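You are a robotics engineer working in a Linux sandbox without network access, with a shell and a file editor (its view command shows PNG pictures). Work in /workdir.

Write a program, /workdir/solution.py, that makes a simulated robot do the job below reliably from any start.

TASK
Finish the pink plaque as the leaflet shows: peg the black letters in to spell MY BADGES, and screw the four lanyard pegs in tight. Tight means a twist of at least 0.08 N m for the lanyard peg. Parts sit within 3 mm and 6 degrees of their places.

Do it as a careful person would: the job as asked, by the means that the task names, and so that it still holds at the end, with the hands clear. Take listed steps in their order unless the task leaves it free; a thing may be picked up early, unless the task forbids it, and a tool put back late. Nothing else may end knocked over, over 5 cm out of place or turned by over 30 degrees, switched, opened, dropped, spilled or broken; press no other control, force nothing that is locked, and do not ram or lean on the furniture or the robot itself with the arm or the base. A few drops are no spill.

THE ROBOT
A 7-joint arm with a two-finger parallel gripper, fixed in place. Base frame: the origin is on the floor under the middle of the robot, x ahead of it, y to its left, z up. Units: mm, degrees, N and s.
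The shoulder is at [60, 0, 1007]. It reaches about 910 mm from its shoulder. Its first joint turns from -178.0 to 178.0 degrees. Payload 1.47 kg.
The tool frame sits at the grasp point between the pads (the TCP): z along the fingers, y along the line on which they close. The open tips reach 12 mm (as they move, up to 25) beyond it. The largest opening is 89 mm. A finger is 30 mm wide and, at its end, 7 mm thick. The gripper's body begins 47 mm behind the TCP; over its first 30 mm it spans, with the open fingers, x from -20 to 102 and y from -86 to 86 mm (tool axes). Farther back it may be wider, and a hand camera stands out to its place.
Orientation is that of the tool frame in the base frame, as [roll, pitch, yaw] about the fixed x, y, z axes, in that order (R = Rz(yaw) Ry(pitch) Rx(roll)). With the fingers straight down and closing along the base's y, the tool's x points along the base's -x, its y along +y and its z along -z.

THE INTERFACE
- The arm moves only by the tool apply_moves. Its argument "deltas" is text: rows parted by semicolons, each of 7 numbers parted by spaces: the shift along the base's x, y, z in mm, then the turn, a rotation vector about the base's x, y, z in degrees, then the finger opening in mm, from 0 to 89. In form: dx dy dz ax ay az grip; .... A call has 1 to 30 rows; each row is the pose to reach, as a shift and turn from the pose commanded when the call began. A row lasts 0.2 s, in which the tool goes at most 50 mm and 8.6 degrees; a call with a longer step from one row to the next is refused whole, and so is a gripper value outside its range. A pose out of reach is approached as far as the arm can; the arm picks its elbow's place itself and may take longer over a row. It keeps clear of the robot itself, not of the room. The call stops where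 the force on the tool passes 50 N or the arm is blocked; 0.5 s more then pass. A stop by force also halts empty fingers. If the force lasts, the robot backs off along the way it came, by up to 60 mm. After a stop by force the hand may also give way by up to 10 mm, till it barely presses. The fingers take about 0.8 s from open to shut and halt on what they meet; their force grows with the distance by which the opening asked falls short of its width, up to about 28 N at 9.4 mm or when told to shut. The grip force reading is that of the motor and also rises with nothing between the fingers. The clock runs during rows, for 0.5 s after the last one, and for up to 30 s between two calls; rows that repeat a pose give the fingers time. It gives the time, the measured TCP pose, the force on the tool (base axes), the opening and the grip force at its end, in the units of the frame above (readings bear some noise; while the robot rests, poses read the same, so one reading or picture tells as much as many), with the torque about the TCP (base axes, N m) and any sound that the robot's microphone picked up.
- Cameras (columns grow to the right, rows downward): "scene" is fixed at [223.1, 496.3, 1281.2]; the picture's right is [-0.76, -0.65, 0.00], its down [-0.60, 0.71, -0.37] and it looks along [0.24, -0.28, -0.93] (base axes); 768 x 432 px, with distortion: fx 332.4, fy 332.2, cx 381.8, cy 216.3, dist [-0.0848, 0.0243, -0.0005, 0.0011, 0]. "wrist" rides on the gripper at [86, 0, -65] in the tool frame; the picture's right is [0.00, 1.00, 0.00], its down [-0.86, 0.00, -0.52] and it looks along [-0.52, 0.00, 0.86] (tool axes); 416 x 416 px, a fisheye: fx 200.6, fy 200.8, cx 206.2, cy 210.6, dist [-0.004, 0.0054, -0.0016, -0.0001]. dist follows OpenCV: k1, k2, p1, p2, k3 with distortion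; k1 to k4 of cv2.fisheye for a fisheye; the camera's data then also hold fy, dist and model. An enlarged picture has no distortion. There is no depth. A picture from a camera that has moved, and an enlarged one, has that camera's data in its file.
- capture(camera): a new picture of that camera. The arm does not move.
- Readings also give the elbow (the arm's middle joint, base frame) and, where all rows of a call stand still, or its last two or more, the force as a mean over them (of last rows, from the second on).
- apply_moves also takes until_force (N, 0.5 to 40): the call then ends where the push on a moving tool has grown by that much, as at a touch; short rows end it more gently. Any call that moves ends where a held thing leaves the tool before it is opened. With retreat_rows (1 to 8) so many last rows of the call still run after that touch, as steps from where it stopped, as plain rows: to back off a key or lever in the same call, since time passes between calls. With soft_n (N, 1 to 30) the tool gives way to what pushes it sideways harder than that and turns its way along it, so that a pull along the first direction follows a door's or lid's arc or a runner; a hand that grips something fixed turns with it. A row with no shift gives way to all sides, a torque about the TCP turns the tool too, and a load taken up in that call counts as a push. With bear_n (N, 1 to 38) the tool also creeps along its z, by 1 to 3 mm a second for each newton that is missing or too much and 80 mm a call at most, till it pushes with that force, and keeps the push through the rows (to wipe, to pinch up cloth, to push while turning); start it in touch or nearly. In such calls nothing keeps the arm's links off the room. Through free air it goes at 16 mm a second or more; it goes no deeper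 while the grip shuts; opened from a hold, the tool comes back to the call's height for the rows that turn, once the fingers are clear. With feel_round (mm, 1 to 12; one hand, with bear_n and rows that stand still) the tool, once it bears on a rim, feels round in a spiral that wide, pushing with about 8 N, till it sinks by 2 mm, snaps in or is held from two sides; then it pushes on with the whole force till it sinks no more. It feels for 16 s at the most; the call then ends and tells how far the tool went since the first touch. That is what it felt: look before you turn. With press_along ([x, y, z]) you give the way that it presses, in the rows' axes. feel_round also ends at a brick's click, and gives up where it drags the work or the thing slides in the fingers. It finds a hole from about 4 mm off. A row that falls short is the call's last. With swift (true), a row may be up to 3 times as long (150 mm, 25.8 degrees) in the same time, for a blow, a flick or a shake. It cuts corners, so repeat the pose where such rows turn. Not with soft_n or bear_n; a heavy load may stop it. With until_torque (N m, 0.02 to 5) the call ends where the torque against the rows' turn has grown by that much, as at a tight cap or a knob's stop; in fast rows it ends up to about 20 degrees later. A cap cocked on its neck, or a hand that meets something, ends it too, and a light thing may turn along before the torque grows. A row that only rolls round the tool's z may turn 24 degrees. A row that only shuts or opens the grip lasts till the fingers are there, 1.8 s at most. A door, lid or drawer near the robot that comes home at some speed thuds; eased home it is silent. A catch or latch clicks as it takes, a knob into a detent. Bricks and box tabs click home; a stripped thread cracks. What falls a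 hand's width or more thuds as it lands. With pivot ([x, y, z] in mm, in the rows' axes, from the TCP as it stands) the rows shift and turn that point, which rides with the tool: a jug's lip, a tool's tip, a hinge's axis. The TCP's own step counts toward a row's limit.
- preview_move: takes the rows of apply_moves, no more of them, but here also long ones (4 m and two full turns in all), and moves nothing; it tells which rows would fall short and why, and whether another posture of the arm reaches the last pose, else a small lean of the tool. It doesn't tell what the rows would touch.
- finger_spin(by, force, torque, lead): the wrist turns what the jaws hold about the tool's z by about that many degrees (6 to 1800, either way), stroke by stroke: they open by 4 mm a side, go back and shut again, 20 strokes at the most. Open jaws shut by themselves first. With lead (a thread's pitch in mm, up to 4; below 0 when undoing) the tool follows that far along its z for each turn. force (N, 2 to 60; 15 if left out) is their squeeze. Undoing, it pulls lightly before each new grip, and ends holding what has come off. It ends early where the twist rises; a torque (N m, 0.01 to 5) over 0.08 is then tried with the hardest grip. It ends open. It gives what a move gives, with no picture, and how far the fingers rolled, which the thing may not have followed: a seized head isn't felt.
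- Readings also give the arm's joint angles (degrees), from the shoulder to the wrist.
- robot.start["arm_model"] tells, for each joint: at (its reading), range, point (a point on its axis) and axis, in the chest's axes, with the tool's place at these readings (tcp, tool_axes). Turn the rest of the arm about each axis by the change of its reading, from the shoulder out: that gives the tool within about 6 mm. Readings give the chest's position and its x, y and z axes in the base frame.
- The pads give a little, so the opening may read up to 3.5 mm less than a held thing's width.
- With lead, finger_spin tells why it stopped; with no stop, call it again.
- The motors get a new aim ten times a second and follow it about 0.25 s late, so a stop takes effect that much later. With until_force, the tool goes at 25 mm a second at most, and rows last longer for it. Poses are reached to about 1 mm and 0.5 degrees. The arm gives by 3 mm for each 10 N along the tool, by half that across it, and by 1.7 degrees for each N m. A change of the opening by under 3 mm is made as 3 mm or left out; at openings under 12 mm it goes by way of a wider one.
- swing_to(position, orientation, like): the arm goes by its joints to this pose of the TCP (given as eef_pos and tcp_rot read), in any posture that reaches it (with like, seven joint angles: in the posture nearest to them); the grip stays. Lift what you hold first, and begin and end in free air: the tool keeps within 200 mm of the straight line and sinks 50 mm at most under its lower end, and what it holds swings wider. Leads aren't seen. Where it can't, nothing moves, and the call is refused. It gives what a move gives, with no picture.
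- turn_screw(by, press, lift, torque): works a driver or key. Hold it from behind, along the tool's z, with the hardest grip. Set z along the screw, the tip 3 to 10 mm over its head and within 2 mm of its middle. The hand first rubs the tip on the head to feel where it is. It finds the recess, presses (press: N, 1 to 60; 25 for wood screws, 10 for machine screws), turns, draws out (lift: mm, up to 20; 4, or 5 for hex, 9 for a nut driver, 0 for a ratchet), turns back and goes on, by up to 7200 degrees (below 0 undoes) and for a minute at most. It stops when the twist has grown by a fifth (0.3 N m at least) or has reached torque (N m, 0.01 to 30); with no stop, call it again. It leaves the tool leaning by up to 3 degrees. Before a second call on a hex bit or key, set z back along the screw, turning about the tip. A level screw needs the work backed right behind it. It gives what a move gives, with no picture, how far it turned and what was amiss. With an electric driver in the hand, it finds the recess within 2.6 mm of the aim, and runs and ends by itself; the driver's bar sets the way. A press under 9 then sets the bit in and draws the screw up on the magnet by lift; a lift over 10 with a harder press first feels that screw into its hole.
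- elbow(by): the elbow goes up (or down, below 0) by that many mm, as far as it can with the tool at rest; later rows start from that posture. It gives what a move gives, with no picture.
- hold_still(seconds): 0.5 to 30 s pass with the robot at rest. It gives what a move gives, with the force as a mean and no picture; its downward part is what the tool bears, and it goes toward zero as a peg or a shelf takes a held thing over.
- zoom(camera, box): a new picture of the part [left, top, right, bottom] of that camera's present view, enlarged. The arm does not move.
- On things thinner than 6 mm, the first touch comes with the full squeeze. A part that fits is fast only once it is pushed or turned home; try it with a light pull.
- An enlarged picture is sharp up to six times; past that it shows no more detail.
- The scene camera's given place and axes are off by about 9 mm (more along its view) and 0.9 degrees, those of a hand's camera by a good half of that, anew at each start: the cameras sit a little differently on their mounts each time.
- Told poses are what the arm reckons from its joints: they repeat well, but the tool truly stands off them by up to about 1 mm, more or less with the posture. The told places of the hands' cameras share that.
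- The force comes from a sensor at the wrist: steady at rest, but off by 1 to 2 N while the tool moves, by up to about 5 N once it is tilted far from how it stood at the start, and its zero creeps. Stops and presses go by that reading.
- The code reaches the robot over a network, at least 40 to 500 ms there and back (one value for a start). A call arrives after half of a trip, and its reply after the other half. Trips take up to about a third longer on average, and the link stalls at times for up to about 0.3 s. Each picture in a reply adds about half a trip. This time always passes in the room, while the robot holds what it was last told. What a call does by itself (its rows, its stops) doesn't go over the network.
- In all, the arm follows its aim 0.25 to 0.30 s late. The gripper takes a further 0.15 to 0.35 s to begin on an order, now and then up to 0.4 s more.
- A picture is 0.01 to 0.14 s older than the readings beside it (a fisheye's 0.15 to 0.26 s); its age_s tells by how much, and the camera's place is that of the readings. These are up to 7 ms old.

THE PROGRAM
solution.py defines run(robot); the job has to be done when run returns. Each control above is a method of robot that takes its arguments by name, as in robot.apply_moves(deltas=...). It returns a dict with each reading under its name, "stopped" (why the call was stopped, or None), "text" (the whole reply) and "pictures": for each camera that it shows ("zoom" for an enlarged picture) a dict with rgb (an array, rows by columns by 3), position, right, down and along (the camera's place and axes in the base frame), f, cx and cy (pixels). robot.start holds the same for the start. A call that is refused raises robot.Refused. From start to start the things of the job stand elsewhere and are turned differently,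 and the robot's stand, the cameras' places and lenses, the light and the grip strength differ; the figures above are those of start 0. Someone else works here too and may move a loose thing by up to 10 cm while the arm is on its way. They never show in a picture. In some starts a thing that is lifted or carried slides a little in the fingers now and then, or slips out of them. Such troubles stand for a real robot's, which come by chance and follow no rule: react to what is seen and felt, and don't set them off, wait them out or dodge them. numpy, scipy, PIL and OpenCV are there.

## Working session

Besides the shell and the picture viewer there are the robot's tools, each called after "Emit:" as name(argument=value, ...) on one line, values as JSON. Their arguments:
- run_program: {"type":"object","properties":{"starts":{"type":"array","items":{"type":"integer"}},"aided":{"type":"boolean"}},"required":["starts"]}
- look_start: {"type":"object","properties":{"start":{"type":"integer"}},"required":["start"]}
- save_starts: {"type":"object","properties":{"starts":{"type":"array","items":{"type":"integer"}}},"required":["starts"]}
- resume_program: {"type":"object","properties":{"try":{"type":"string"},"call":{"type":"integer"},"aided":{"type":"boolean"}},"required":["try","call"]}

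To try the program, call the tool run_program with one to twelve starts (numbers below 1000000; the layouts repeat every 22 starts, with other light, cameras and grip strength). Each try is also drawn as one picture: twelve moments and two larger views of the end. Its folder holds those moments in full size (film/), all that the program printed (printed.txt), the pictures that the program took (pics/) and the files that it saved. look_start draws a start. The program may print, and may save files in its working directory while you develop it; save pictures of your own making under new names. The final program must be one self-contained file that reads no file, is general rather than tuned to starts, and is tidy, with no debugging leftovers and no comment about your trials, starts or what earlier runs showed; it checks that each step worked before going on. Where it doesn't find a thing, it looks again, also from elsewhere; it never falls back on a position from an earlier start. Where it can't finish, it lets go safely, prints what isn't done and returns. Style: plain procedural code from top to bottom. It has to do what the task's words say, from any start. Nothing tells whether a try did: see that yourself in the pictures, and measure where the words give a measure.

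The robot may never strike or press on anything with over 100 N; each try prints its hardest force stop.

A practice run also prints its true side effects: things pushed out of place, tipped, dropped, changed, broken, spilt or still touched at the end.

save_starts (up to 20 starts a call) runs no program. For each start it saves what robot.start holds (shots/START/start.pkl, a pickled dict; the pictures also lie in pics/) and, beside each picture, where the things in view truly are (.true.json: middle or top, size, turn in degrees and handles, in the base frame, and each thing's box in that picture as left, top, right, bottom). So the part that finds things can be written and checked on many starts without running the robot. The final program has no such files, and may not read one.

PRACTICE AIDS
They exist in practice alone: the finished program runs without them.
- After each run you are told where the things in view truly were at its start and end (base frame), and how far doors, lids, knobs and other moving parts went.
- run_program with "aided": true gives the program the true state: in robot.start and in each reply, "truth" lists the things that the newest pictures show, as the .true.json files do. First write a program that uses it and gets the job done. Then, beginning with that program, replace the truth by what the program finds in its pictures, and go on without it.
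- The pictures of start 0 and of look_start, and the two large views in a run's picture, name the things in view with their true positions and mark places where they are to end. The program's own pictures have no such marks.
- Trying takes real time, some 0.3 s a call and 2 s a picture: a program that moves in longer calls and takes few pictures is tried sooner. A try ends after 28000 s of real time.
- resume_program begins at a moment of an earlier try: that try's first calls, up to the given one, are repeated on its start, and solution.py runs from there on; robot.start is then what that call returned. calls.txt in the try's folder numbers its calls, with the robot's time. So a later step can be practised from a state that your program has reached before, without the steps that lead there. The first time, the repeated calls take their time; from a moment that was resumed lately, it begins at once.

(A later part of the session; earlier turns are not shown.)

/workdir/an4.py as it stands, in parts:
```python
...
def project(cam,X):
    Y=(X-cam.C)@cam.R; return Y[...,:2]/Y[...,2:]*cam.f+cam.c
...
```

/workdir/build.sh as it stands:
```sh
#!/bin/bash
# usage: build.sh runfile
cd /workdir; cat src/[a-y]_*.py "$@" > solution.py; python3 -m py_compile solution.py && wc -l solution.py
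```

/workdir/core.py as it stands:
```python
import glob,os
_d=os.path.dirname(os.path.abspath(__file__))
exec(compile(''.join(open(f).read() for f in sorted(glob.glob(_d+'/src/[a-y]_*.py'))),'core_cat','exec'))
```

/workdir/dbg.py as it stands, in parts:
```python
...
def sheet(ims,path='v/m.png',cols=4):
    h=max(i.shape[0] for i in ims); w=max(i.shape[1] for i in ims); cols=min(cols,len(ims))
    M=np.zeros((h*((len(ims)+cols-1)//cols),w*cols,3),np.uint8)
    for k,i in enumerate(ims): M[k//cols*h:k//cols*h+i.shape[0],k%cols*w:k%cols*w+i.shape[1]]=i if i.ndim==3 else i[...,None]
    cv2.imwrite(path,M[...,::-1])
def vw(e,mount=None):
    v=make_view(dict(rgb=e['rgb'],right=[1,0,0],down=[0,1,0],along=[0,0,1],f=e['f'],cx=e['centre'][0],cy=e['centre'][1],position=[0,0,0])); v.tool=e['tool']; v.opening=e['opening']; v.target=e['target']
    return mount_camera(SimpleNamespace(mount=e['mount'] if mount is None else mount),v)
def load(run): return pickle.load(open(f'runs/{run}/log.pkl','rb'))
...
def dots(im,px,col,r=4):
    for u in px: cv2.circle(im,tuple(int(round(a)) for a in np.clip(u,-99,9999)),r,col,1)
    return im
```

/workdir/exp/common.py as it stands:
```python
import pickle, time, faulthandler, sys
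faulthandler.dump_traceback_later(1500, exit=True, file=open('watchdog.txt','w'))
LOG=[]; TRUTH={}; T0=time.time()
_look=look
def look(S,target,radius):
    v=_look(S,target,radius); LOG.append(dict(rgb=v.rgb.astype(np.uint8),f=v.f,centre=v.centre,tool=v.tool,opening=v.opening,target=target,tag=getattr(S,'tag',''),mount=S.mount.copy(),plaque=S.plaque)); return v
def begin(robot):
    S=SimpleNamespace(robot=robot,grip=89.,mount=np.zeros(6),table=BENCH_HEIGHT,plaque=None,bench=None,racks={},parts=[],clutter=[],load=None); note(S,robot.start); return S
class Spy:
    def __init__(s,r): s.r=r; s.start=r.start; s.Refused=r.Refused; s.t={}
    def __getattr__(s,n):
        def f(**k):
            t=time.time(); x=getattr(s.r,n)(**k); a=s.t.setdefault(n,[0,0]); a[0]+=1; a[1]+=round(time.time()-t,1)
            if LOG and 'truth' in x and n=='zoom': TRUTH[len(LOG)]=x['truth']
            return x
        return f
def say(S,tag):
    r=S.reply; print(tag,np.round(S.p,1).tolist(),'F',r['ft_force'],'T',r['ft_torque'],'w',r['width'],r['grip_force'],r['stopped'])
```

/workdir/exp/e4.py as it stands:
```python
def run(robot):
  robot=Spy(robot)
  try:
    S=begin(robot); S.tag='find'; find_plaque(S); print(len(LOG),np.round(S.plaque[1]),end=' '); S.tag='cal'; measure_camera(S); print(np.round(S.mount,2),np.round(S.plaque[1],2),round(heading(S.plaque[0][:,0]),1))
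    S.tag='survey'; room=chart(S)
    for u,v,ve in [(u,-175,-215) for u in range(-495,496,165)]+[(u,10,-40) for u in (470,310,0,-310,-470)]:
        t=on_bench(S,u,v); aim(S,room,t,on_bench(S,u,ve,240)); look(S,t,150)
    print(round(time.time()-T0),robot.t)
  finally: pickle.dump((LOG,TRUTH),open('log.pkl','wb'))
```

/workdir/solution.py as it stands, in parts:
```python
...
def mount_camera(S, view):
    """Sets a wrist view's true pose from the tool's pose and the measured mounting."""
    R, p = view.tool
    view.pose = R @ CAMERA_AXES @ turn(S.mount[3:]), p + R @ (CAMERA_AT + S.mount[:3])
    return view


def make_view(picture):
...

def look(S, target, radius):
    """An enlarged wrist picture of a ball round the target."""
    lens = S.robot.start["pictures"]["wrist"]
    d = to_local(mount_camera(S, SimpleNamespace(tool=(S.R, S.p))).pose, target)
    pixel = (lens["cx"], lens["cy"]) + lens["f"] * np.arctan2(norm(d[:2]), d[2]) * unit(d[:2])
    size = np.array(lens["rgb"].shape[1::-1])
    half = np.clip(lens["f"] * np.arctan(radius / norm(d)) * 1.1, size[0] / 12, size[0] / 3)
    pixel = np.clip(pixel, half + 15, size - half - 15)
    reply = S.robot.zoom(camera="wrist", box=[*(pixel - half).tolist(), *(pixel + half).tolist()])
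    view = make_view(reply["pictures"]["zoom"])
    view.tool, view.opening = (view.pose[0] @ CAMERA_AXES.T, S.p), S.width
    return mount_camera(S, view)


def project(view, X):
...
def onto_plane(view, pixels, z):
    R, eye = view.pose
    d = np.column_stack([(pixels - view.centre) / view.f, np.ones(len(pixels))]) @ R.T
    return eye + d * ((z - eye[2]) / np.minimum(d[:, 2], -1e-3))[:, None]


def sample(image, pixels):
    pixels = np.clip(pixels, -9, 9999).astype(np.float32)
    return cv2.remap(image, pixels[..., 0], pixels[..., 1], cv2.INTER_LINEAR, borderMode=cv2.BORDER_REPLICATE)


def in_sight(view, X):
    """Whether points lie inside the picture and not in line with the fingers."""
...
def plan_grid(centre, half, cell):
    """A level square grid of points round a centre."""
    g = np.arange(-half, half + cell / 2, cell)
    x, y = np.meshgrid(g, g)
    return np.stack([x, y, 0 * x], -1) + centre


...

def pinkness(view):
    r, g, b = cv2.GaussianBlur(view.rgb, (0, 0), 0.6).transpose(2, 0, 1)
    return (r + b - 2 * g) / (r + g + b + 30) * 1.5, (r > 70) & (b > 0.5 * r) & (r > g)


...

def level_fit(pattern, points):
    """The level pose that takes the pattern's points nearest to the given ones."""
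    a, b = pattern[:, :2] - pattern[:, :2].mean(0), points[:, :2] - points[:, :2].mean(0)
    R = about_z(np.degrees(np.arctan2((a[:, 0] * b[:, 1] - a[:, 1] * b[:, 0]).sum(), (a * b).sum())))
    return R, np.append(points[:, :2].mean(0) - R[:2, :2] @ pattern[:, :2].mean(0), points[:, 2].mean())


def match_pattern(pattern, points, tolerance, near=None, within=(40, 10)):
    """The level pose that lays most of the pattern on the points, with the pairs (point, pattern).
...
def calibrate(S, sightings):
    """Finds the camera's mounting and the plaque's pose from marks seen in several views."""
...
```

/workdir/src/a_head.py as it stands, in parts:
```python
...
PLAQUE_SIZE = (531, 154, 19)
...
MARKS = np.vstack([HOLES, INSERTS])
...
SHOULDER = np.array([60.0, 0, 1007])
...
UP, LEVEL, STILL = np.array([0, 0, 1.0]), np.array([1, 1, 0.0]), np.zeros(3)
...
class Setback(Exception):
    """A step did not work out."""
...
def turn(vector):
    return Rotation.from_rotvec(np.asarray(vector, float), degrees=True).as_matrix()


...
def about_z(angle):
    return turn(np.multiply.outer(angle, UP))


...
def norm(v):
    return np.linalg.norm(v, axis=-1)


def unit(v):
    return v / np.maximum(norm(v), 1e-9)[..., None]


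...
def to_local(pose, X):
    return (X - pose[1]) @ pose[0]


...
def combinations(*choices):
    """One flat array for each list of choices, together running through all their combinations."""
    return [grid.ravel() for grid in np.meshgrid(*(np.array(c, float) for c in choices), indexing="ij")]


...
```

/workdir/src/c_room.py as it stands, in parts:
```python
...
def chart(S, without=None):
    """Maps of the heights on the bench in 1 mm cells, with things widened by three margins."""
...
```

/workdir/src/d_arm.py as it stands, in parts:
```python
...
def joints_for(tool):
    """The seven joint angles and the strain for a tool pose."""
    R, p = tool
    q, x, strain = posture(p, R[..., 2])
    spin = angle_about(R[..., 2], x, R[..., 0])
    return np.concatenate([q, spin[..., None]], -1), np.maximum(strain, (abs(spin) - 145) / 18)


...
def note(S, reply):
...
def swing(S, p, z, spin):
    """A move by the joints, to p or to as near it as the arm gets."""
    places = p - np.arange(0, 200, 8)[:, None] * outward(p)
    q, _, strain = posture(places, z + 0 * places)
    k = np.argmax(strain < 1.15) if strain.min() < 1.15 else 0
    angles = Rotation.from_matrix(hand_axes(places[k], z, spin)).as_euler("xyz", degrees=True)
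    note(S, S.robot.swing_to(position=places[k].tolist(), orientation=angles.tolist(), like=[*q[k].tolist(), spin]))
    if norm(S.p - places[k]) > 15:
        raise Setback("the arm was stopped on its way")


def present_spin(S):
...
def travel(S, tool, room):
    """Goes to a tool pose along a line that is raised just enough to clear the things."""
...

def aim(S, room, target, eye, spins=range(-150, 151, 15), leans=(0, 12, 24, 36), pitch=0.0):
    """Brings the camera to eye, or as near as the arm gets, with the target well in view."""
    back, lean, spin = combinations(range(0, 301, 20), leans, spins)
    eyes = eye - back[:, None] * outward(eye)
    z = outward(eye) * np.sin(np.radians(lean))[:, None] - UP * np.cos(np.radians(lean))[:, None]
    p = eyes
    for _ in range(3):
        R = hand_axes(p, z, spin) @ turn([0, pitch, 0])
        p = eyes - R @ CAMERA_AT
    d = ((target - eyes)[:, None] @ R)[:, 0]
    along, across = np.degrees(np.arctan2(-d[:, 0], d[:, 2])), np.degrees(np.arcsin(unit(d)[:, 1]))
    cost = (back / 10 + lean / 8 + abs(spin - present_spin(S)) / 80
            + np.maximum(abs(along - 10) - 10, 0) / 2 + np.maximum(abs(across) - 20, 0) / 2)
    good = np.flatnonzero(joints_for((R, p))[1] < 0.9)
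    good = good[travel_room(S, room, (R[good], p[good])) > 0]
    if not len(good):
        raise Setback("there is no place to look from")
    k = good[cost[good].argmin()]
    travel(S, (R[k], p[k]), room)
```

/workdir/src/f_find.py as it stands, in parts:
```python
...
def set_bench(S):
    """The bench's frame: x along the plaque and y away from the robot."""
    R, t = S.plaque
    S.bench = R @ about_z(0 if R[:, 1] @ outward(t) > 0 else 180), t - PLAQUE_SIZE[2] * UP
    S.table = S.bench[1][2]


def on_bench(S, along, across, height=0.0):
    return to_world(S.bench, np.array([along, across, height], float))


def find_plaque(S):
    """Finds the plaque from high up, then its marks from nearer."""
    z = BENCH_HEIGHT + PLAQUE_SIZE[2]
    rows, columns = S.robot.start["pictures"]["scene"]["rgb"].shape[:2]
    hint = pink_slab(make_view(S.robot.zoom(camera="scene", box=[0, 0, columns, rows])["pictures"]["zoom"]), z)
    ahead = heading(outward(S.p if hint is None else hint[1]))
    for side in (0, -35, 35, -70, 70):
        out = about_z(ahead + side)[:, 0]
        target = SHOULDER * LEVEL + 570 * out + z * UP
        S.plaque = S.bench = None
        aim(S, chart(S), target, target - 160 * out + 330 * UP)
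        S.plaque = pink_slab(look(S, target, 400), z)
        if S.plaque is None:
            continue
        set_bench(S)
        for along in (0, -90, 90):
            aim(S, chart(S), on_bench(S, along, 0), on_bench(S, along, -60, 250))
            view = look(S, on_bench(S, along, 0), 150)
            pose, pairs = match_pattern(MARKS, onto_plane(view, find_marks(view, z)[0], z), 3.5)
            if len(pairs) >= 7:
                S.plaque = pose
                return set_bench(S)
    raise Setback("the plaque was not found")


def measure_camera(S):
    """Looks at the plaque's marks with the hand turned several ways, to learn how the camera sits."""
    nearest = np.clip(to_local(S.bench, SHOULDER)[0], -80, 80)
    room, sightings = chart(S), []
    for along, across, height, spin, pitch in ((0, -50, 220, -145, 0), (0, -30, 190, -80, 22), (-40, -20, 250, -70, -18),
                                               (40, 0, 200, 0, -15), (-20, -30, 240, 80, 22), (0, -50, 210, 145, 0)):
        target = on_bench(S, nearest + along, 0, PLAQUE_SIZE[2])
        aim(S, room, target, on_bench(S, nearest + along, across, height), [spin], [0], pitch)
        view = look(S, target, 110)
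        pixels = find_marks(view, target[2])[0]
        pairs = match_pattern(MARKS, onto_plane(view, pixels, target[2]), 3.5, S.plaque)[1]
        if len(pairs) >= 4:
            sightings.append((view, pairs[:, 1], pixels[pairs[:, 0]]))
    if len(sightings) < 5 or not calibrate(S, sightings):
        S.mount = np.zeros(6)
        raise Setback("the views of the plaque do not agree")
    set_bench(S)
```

View /workdir/v/m.png

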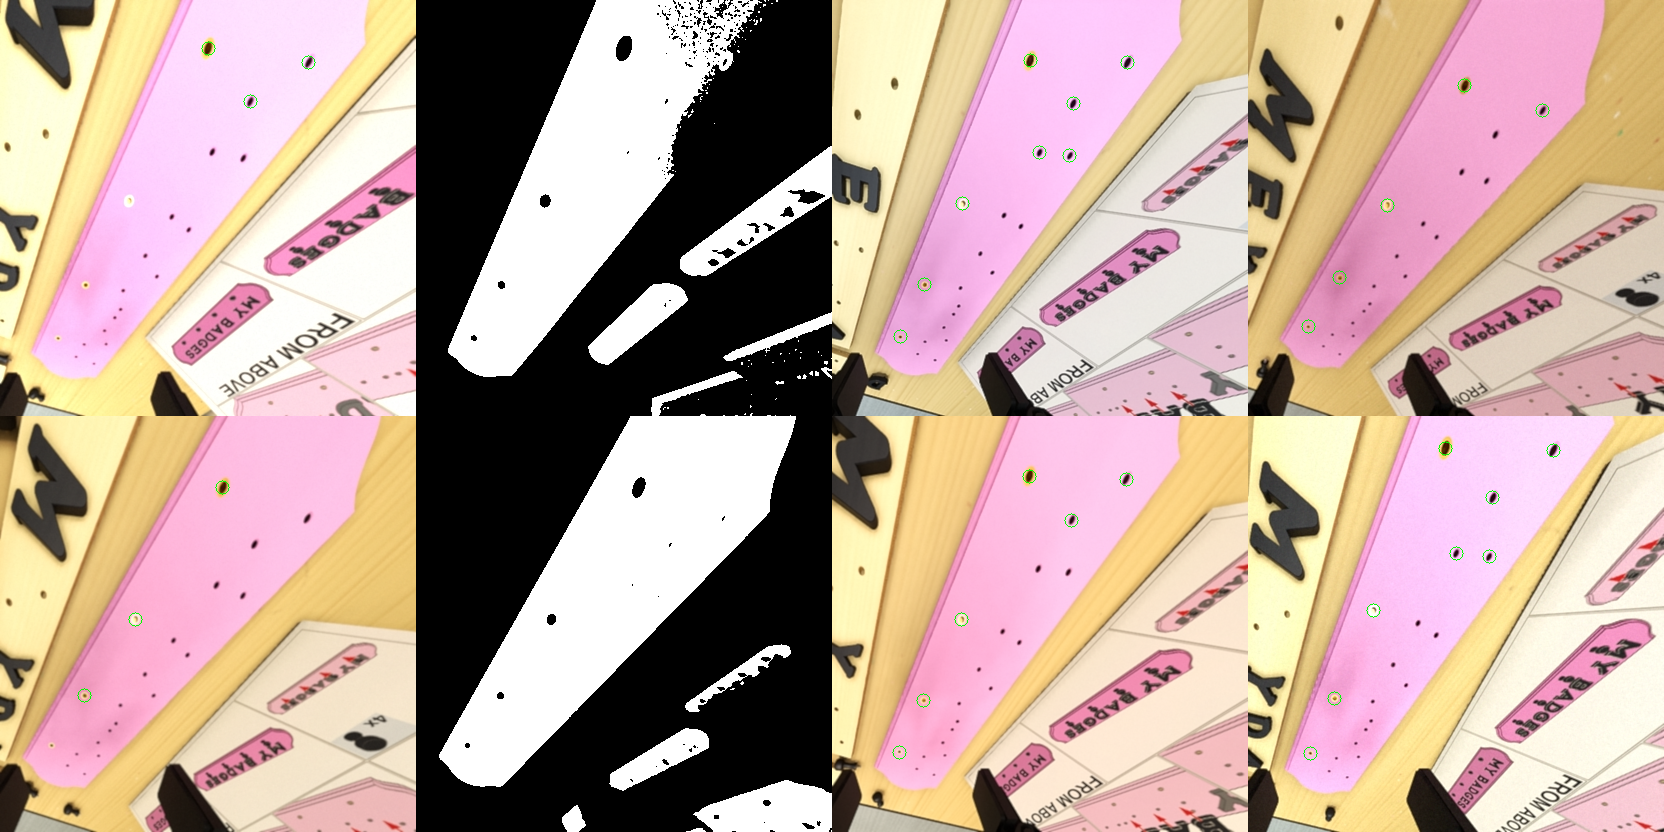

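```bash
cd /workdir; cat > /tmp/h.py <<'EOF'
import sys; sys.path.insert(0,'/workdir')
from dbg import *
k=0
L,T=load(f'010_start{k}'); lens=pickle.load(open(f'shots/{k}/start.pkl','rb'))['pictures']['wrist']; print({a:b for a,b in lens.items() if a!='rgb'})
for e in L[:10]:
    v=vw(e); radius={'find':150,'cal':110,'survey':150}[e['tag']] if e is not L[0] else 400
    d=to_local(v.pose,e['target']); pixel = (lens["cx"], lens["cy"]) + lens["f"] * np.arctan2(norm(d[:2]), d[2]) * unit(d[:2]); size=np.array([416,416])
    half = np.clip(lens["f"] * np.arctan(radius / norm(d)) * 1.1, size[0] / 12, size[0] / 3); pixel = np.clip(pixel, half + 15, size - half - 15)
    def und(p):
        w=(np.array(p)-(lens['cx'],lens['cy']))/lens['f']; return np.round(np.tan(norm(w))*unit(w),2)
    print(e['rgb'].shape,round(e['f']),'window',np.round((np.array([0,0])-e['centre'])/e['f'],2),np.round((np.array(e['rgb'].shape[1::-1])-e['centre'])/e['f'],2),'corners',und(pixel-half),und(pixel+half),und(pixel+[half,-half]),und(pixel+[-half,half]),'mids',und(pixel-[half,0]),und(pixel+[half,0]),und(pixel-[0,half]),und(pixel+[0,half]))
EOF
python3 /tmp/h.py
```

```text
{'position': array([ 109.5,  302.8, 1060.5]), 'right': array([-4.e-04,  1.e+00,  4.e-04]), 'down': array([8.565e-01, 3.000e-04, 5.160e-01]), 'along': array([ 5.160e-01,  6.000e-04, -8.565e-01]), 'f': 200.6, 'cx': 206.2, 'cy': 210.6, 'fy': 200.8, 'dist': array([-0.004 ,  0.0054, -0.0016, -0.0001]), 'model': 'fisheye', 'age_s': 0.184}
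(416, 416, 3) 144 window [-0.74 -2.14] [2.15 0.74] corners [-0.66 -1.53] [1.65 0.74] [ 3.26 -3.17] [-0.47  0.5 ] mids [-0.45 -0.27] [ 1.52 -0.39] [ 0.43 -1.44] [0.31 0.48]
(416, 416, 3) 150 window [-0.62 -2.14] [2.14 0.62] corners [-0.62 -1.61] [1.01 0.24] [ 1.88 -2.34] [-0.4  0.2] mids [-0.42 -0.44] [ 1.07 -0.54] [ 0.31 -1.51] [0.21 0.19]
(416, 416, 3) 153 window [-0.57 -2.14] [2.15 0.57] corners [-0.57 -1.34] [0.84 0.22] [ 1.3  -1.67] [-0.41  0.19] mids [-0.42 -0.39] [ 0.88 -0.45] [ 0.22 -1.25] [0.16 0.19]
(416, 416, 3) 148 window [-0.66 -2.14] [2.15 0.66] corners [-0.66 -1.2 ] [1.11 0.59] [ 1.54 -1.6 ] [-0.52  0.48] mids [-0.49 -0.22] [ 1.04 -0.27] [ 0.23 -1.1 ] [0.19 0.45]
(416, 416, 3) 148 window [-0.66 -2.14] [2.15 0.66] corners [-0.66 -1.63] [ 0.65 -0.  ] [ 1.09 -1.84] [-0.42 -0.  ] mids [-0.46 -0.56] [ 0.72 -0.61] [ 0.14 -1.48] [ 0.09 -0.  ]
(416, 416, 3) 97 window [-2.14 -2.14] [2.15 2.15] corners [-1.12 -1.86] [0.73 0.28] [ 1.22 -1.91] [-0.68  0.27] mids [-0.71 -0.44] [ 0.76 -0.45] [ 0.02 -1.48] [0.02 0.24]
(416, 416, 3) 296 window [-0.93 -1.03] [0.48 0.37] corners [-0.93 -1.03] [0.4  0.33] [ 0.48 -0.9 ] [-0.77  0.37] mids [-0.75 -0.24] [ 0.4  -0.21] [-0.16 -0.85] [-0.14  0.32]
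(416, 416, 3) 151 window [-2.14 -2.14] [0.61 0.61] corners [-1.42 -1.78] [0.43 0.23] [ 0.61 -1.38] [-0.9   0.27] mids [-0.93 -0.44] [ 0.44 -0.38] [-0.23 -1.29] [-0.17  0.22]
(416, 416, 3) 144 window [-2.14 -2.14] [0.74 0.74] corners [-1.95 -2.4 ] [0.47 0.28] [ 0.73 -1.66] [-1.05  0.33] mids [-1.09 -0.49] [ 0.48 -0.41] [-0.28 -1.5 ] [-0.19  0.26]
(416, 416, 3) 143 window [-2.14 -2.14] [0.76 0.76] corners [-1.89 -2.35] [0.49 0.28] [ 0.76 -1.67] [-1.03  0.33] mids [-1.06 -0.49] [ 0.5  -0.41] [-0.26 -1.5 ] [-0.17  0.26]
```

```bash
cd /workdir; python3 - <<'EOF'
s=open('src/e_see.py').read()
a=s.index('def look('); b=s.index('    view = make_view(reply["pictures"]["zoom"])')
s=s[:a]+'''def look(S, target, radius):
    """An enlarged wrist picture of a disc round the target."""
    lens = S.robot.start["pictures"]["wrist"]
    rim = about_z(np.arange(0, 360, 15))[:, :, 0] * radius + target
    d = to_local(mount_camera(S, SimpleNamespace(tool=(S.R, S.p))).pose, np.vstack([rim - 15 * UP, rim + 15 * UP]))
    slopes = np.clip(d[:, :2] / np.maximum(d[:, 2:], 1), -1.5, 1.5)
    half = max(np.ptp(slopes, axis=0).max() / 2, 0.17)
    corners = (slopes.min(0) + slopes.max(0)) / 2 + half * np.array([(-1, -1), (-1, 1), (1, -1), (1, 1)])
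    x, y = np.sort(lens["f"] * np.arctan(norm(corners))[:, None] * unit(corners) + (lens["cx"], lens["cy"]), axis=0).T
    box = np.clip([x[1], y[1], x[2], y[2]], 0, lens["rgb"].shape[1::-1] * 2)
    if min(box[2:] - box[:2]) < 15:
        raise Setback("a place is out of the camera's sight")
    reply = S.robot.zoom(camera="wrist", box=box.tolist())
'''+s[b:]
a=s.index('def pinkness('); b=s.index('def level_fit(')
s=s[:a]+'''def pinkness(rgb):
    r, g, b = np.moveaxis(np.float32(rgb), -1, 0)
    return 1.5 * (r + b - 2 * g) / (r + g + b + 30) * ((r > 60) & (b > 0.5 * r) & (r > g))


def pink_mask(view):
    return pinkness(cv2.GaussianBlur(view.rgb, (0, 0), 1)) > 0.075


def round_spots(strength, where, grid, cell):
    """The middles and diameters of the round spots in a map."""
    labels, _ = ndimage.label(ndimage.binary_fill_holes(strength > 1))
    for k, box in enumerate(ndimage.find_objects(labels), 1):
        box = tuple(slice(max(s.start - 4, 0), s.stop + 4) for s in box)
        blob = labels[box] == k
        if not 5 < blob.sum() * cell ** 2 < 160:
            continue
        near = ndimage.binary_dilation(blob, iterations=3)
        if not where[box][near].all():
            continue
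        peak = min(np.percentile(strength[box][blob], 90), 3.0)
        weight = np.where(ndimage.binary_erosion(blob, iterations=3), 1, np.clip(3 * strength[box] / peak - 1, 0, 1))[near]
        X = grid[box][near]
        narrow, wide = 4 * np.sqrt(np.maximum(np.linalg.eigvalsh(np.cov(X[:, :2].T, aweights=weight)), 0))
        if wide < 1.6 * narrow:
            yield np.average(X, axis=0, weights=weight), (narrow + wide) / 2


def plan_picture(view, centre, radius, cell):
    """The view laid on a level grid: the grid, its colours, the colours round about, and what is in sight."""
    grid = plan_grid(centre, radius, cell)
    rgb = sample(cv2.GaussianBlur(view.rgb, (0, 0), 0.5), project(view, grid))
    return grid, rgb, np.float32(cv2.medianBlur(np.uint8(rgb), 2 * int(11 / cell) + 1)), in_sight(view, grid)


def find_marks(view, centre, radius):
    """The places, at the centre's height, of the holes and brass inserts in a pink face."""
    grid, rgb, paint, seen = plan_picture(view, centre, radius, 0.45)
    dark = 1 - rgb[..., 0] / (paint[..., 0] + 1)
    pale = 1 - pinkness(rgb) / np.maximum(pinkness(paint), 0.04)
    pink = seen & (pinkness(paint) > 0.045)
    inserts = [X for X, size in round_spots(np.maximum(dark, pale) / 0.45, pink, grid, 0.45) if 7.5 < size < 13]
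    holes = [X for X, size in round_spots(dark / 0.3, pink, grid, 0.45)
             if 3.5 < size < 7.5 and all(norm(X - insert) > 8 for insert in inserts)]
    return np.array(holes + inserts).reshape(-1, 3)


'''+s[b:]
open('src/e_see.py','w').write(s)

s=open('src/f_find.py').read()
s=s.replace('''            view = look(S, on_bench(S, along, 0), 150)
            pose, pairs = match_pattern(MARKS, onto_plane(view, find_marks(view, z)[0], z), 3.5)
''','''            pose, pairs = match_pattern(MARKS, find_marks(look(S, target, 130), target, 150), 3.5)
''').replace('''            aim(S, chart(S), on_bench(S, along, 0), on_bench(S, along, -60, 250))
''','''            target = on_bench(S, along, 0, PLAQUE_SIZE[2])
            aim(S, chart(S), target, on_bench(S, along, -50, 250))
''').replace('''        pixels = find_marks(view, target[2])[0]
        pairs = match_pattern(MARKS, onto_plane(view, pixels, target[2]), 3.5, S.plaque)[1]
''','''        X = find_marks(view, target, 130)
        pairs = match_pattern(MARKS, X, 3.5, S.plaque)[1]
''').replace("pixels[pairs[:, 0]]","project(view, X[pairs[:, 0]])").replace("look(S, target, 400)","look(S, target, 330)").replace("(0, -35, 35, -70, 70)","(0, -30, 30, -55, 55)")
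open('src/f_find.py','w').write(s)

s=open('src/d_arm.py').read()
s=s.replace("leans=(0, 12, 24, 36), pitch=0.0):","leans=(0, 12, 24, 36), pitches=(0, 11, 22)):").replace("back, lean, spin = combinations(range(0, 301, 20), leans, spins)","back, lean, spin, pitch = combinations(range(0, 301, 20), leans, spins, pitches)")
s=s.replace("@ turn([0, pitch, 0])","@ turn(np.outer(pitch, [0, 1, 0]))").replace("np.maximum(abs(along - 10) - 10, 0) / 2 + np.maximum(abs(across) - 20, 0) / 2)","abs(along - 24) / 6 + np.maximum(abs(across) - 8, 0) / 4)")
s=s.replace('''    good = np.flatnonzero(joints_for((R, p))[1] < 0.9)
''','''    strain = joints_for((R, p))[1]
    good = np.argsort(np.where(strain < 0.9, cost + strain, np.inf))[:min(300, (strain < 0.9).sum())]
''').replace('''    k = good[cost[good].argmin()]
    travel(S, (R[k], p[k]), room)''','''    travel(S, (R[good[0]], p[good[0]]), room)''')
s=s.replace('''    note(S, S.robot.swing_to(position=places[k].tolist(), orientation=angles.tolist(), like=[*q[k].tolist(), spin]))
''','''    try:
        note(S, S.robot.swing_to(position=places[k].tolist(), orientation=angles.tolist(), like=[*q[k].tolist(), spin]))
    except S.robot.Refused:
        raise Setback("the arm found no way")
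''')
open('src/d_arm.py','w').write(s)
s=open('src/f_find.py').read()
s=s.replace("[spin], [0], pitch)","[spin], [0], [pitch])")
open('src/f_find.py','w').write(s)
EOF
cat > /tmp/h2.py <<'EOF'
import sys; sys.path.insert(0,'/workdir')
from dbg import *
ims=[]
for k in range(11):
    L,T=load(f'010_start{k}'); t0=time.time()
    for e in L[1:8]:
        v=vw(e); X=find_marks(v,e['target']*LEVEL+759*UP,150); pose,pairs=match_pattern(MARKS,X,3.5); print((round(v.f),len(X),len(pairs)),end=' ')
    print(round(time.time()-t0,1))
    if k in (1,3,5,6,8,9,7,10):
        v=vw(L[1]); X=find_marks(v,L[1]['target']*LEVEL+759*UP,150); im=v.rgb.astype(np.uint8).copy(); ims.append(dots(im,project(v,X),(0,255,0),7))
sheet(ims)
EOF
python3 /tmp/h2.py
```

```text
(150, 18, 18) (153, 14, 14) (148, 11, 11) (148, 11, 11) (97, 16, 16) (296, 11, 11) (151, 14, 14) 0.9
(151, 16, 8) (149, 12, 7) (154, 15, 10) (144, 0, 0) (144, 1, 0) (152, 15, 9) (148, 11, 8) 2.5
(152, 15, 15) (155, 15, 14) (148, 14, 14) (148, 11, 10) (97, 15, 10) (297, 15, 15) (151, 15, 15) 1.2
(152, 18, 10) (150, 15, 9) (154, 15, 11) (144, 0, 0) (155, 13, 11) (155, 16, 10) (154, 10, 10) 2.1
(153, 18, 18) (155, 14, 14) (147, 11, 11) (147, 11, 11) (97, 15, 15) (298, 11, 11) (150, 14, 14) 1.1
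(150, 17, 10) (148, 13, 10) (152, 15, 10) (144, 0, 0) (153, 13, 10) (151, 16, 9) (155, 10, 9) 2.2
(150, 14, 12) (148, 12, 12) (153, 14, 13) (144, 0, 0) (152, 12, 12) (151, 15, 14) (154, 8, 8) 0.8
(146, 18, 18) (149, 14, 14) (154, 15, 15) (147, 11, 11) (148, 11, 11) (97, 15, 15) (297, 11, 11) 0.9
(152, 16, 10) (150, 12, 9) (154, 15, 10) (144, 0, 0) (154, 12, 9) (153, 16, 10) (155, 8, 8) 2.1
(152, 18, 17) (154, 14, 14) (148, 10, 6) (148, 10, 10) (97, 13, 13) (294, 10, 10) (151, 14, 14) 1.1
(152, 18, 18) (154, 14, 14) (147, 11, 11) (148, 11, 11) (97, 15, 15) (297, 11, 11) (150, 14, 14) 0.9
```

```bash
cd /workdir; python3 - <<'EOF'
s=open('src/f_find.py').read()
a=s.index('def measure_camera')
s=s[:a]+'''def measure_camera(S):
    """Looks at the plaque's marks with the hand turned several ways, to learn how the camera sits."""
    nearest = np.clip(to_local(S.bench, SHOULDER)[0], -80, 80)
    room, views = chart(S), []
    for along, across, height, spin, pitch in ((0, -50, 220, -145, 0), (0, -30, 190, -80, 24), (-40, -20, 250, -70, -15),
                                               (40, 0, 200, 0, -10), (-20, -30, 240, 80, 24), (0, -50, 210, 145, 0)):
        target = on_bench(S, nearest + along, 0, PLAQUE_SIZE[2])
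        aim(S, room, target, on_bench(S, nearest + along, across, height), [spin], [0], [pitch])
        views.append((look(S, target, 120), target))
    for tolerance in (3.5, 1.5):
        sightings = []
        for view, target in views:
            X = find_marks(mount_camera(S, view), target * LEVEL + S.plaque[1] * UP, 135)
            pairs = match_pattern(MARKS, X, tolerance, S.plaque)[1]
            if len(pairs) >= 4:
                sightings.append((view, pairs[:, 1], project(view, X[pairs[:, 0]])))
        agreed = len(sightings) >= 3 and calibrate(S, sightings)
    if len(sightings) < 5 or not agreed:
        S.mount = np.zeros(6)
        raise Setback("the views of the plaque do not agree")
    set_bench(S)


'''
open('src/f_find.py','w').write(s)
s=open('exp/e4.py').read()
s=s.replace("    print(round(time.time()-T0),robot.t)\n","    print(round(time.time()-T0),[round(e['f']) for e in LOG])\n  except Setback as e: print('SETBACK',e)\n").replace("look(S,t,150)","look(S,t,165)")
open('exp/e4.py','w').write(s)
EOF
./build.sh exp/common.py exp/e4.py; sed -i 's/\[spin\],\[0\],pitch/[spin],[0],[pitch]/' /tmp/h.py; sed -i 's/def __init__(s,st): s.start=st;/def __init__(s,st): s.Refused=KeyError; s.start=st;/' /tmp/h.py;  python3 -c "
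from dbg import *
print('ok')"
```

```text
824 solution.py
ok
```

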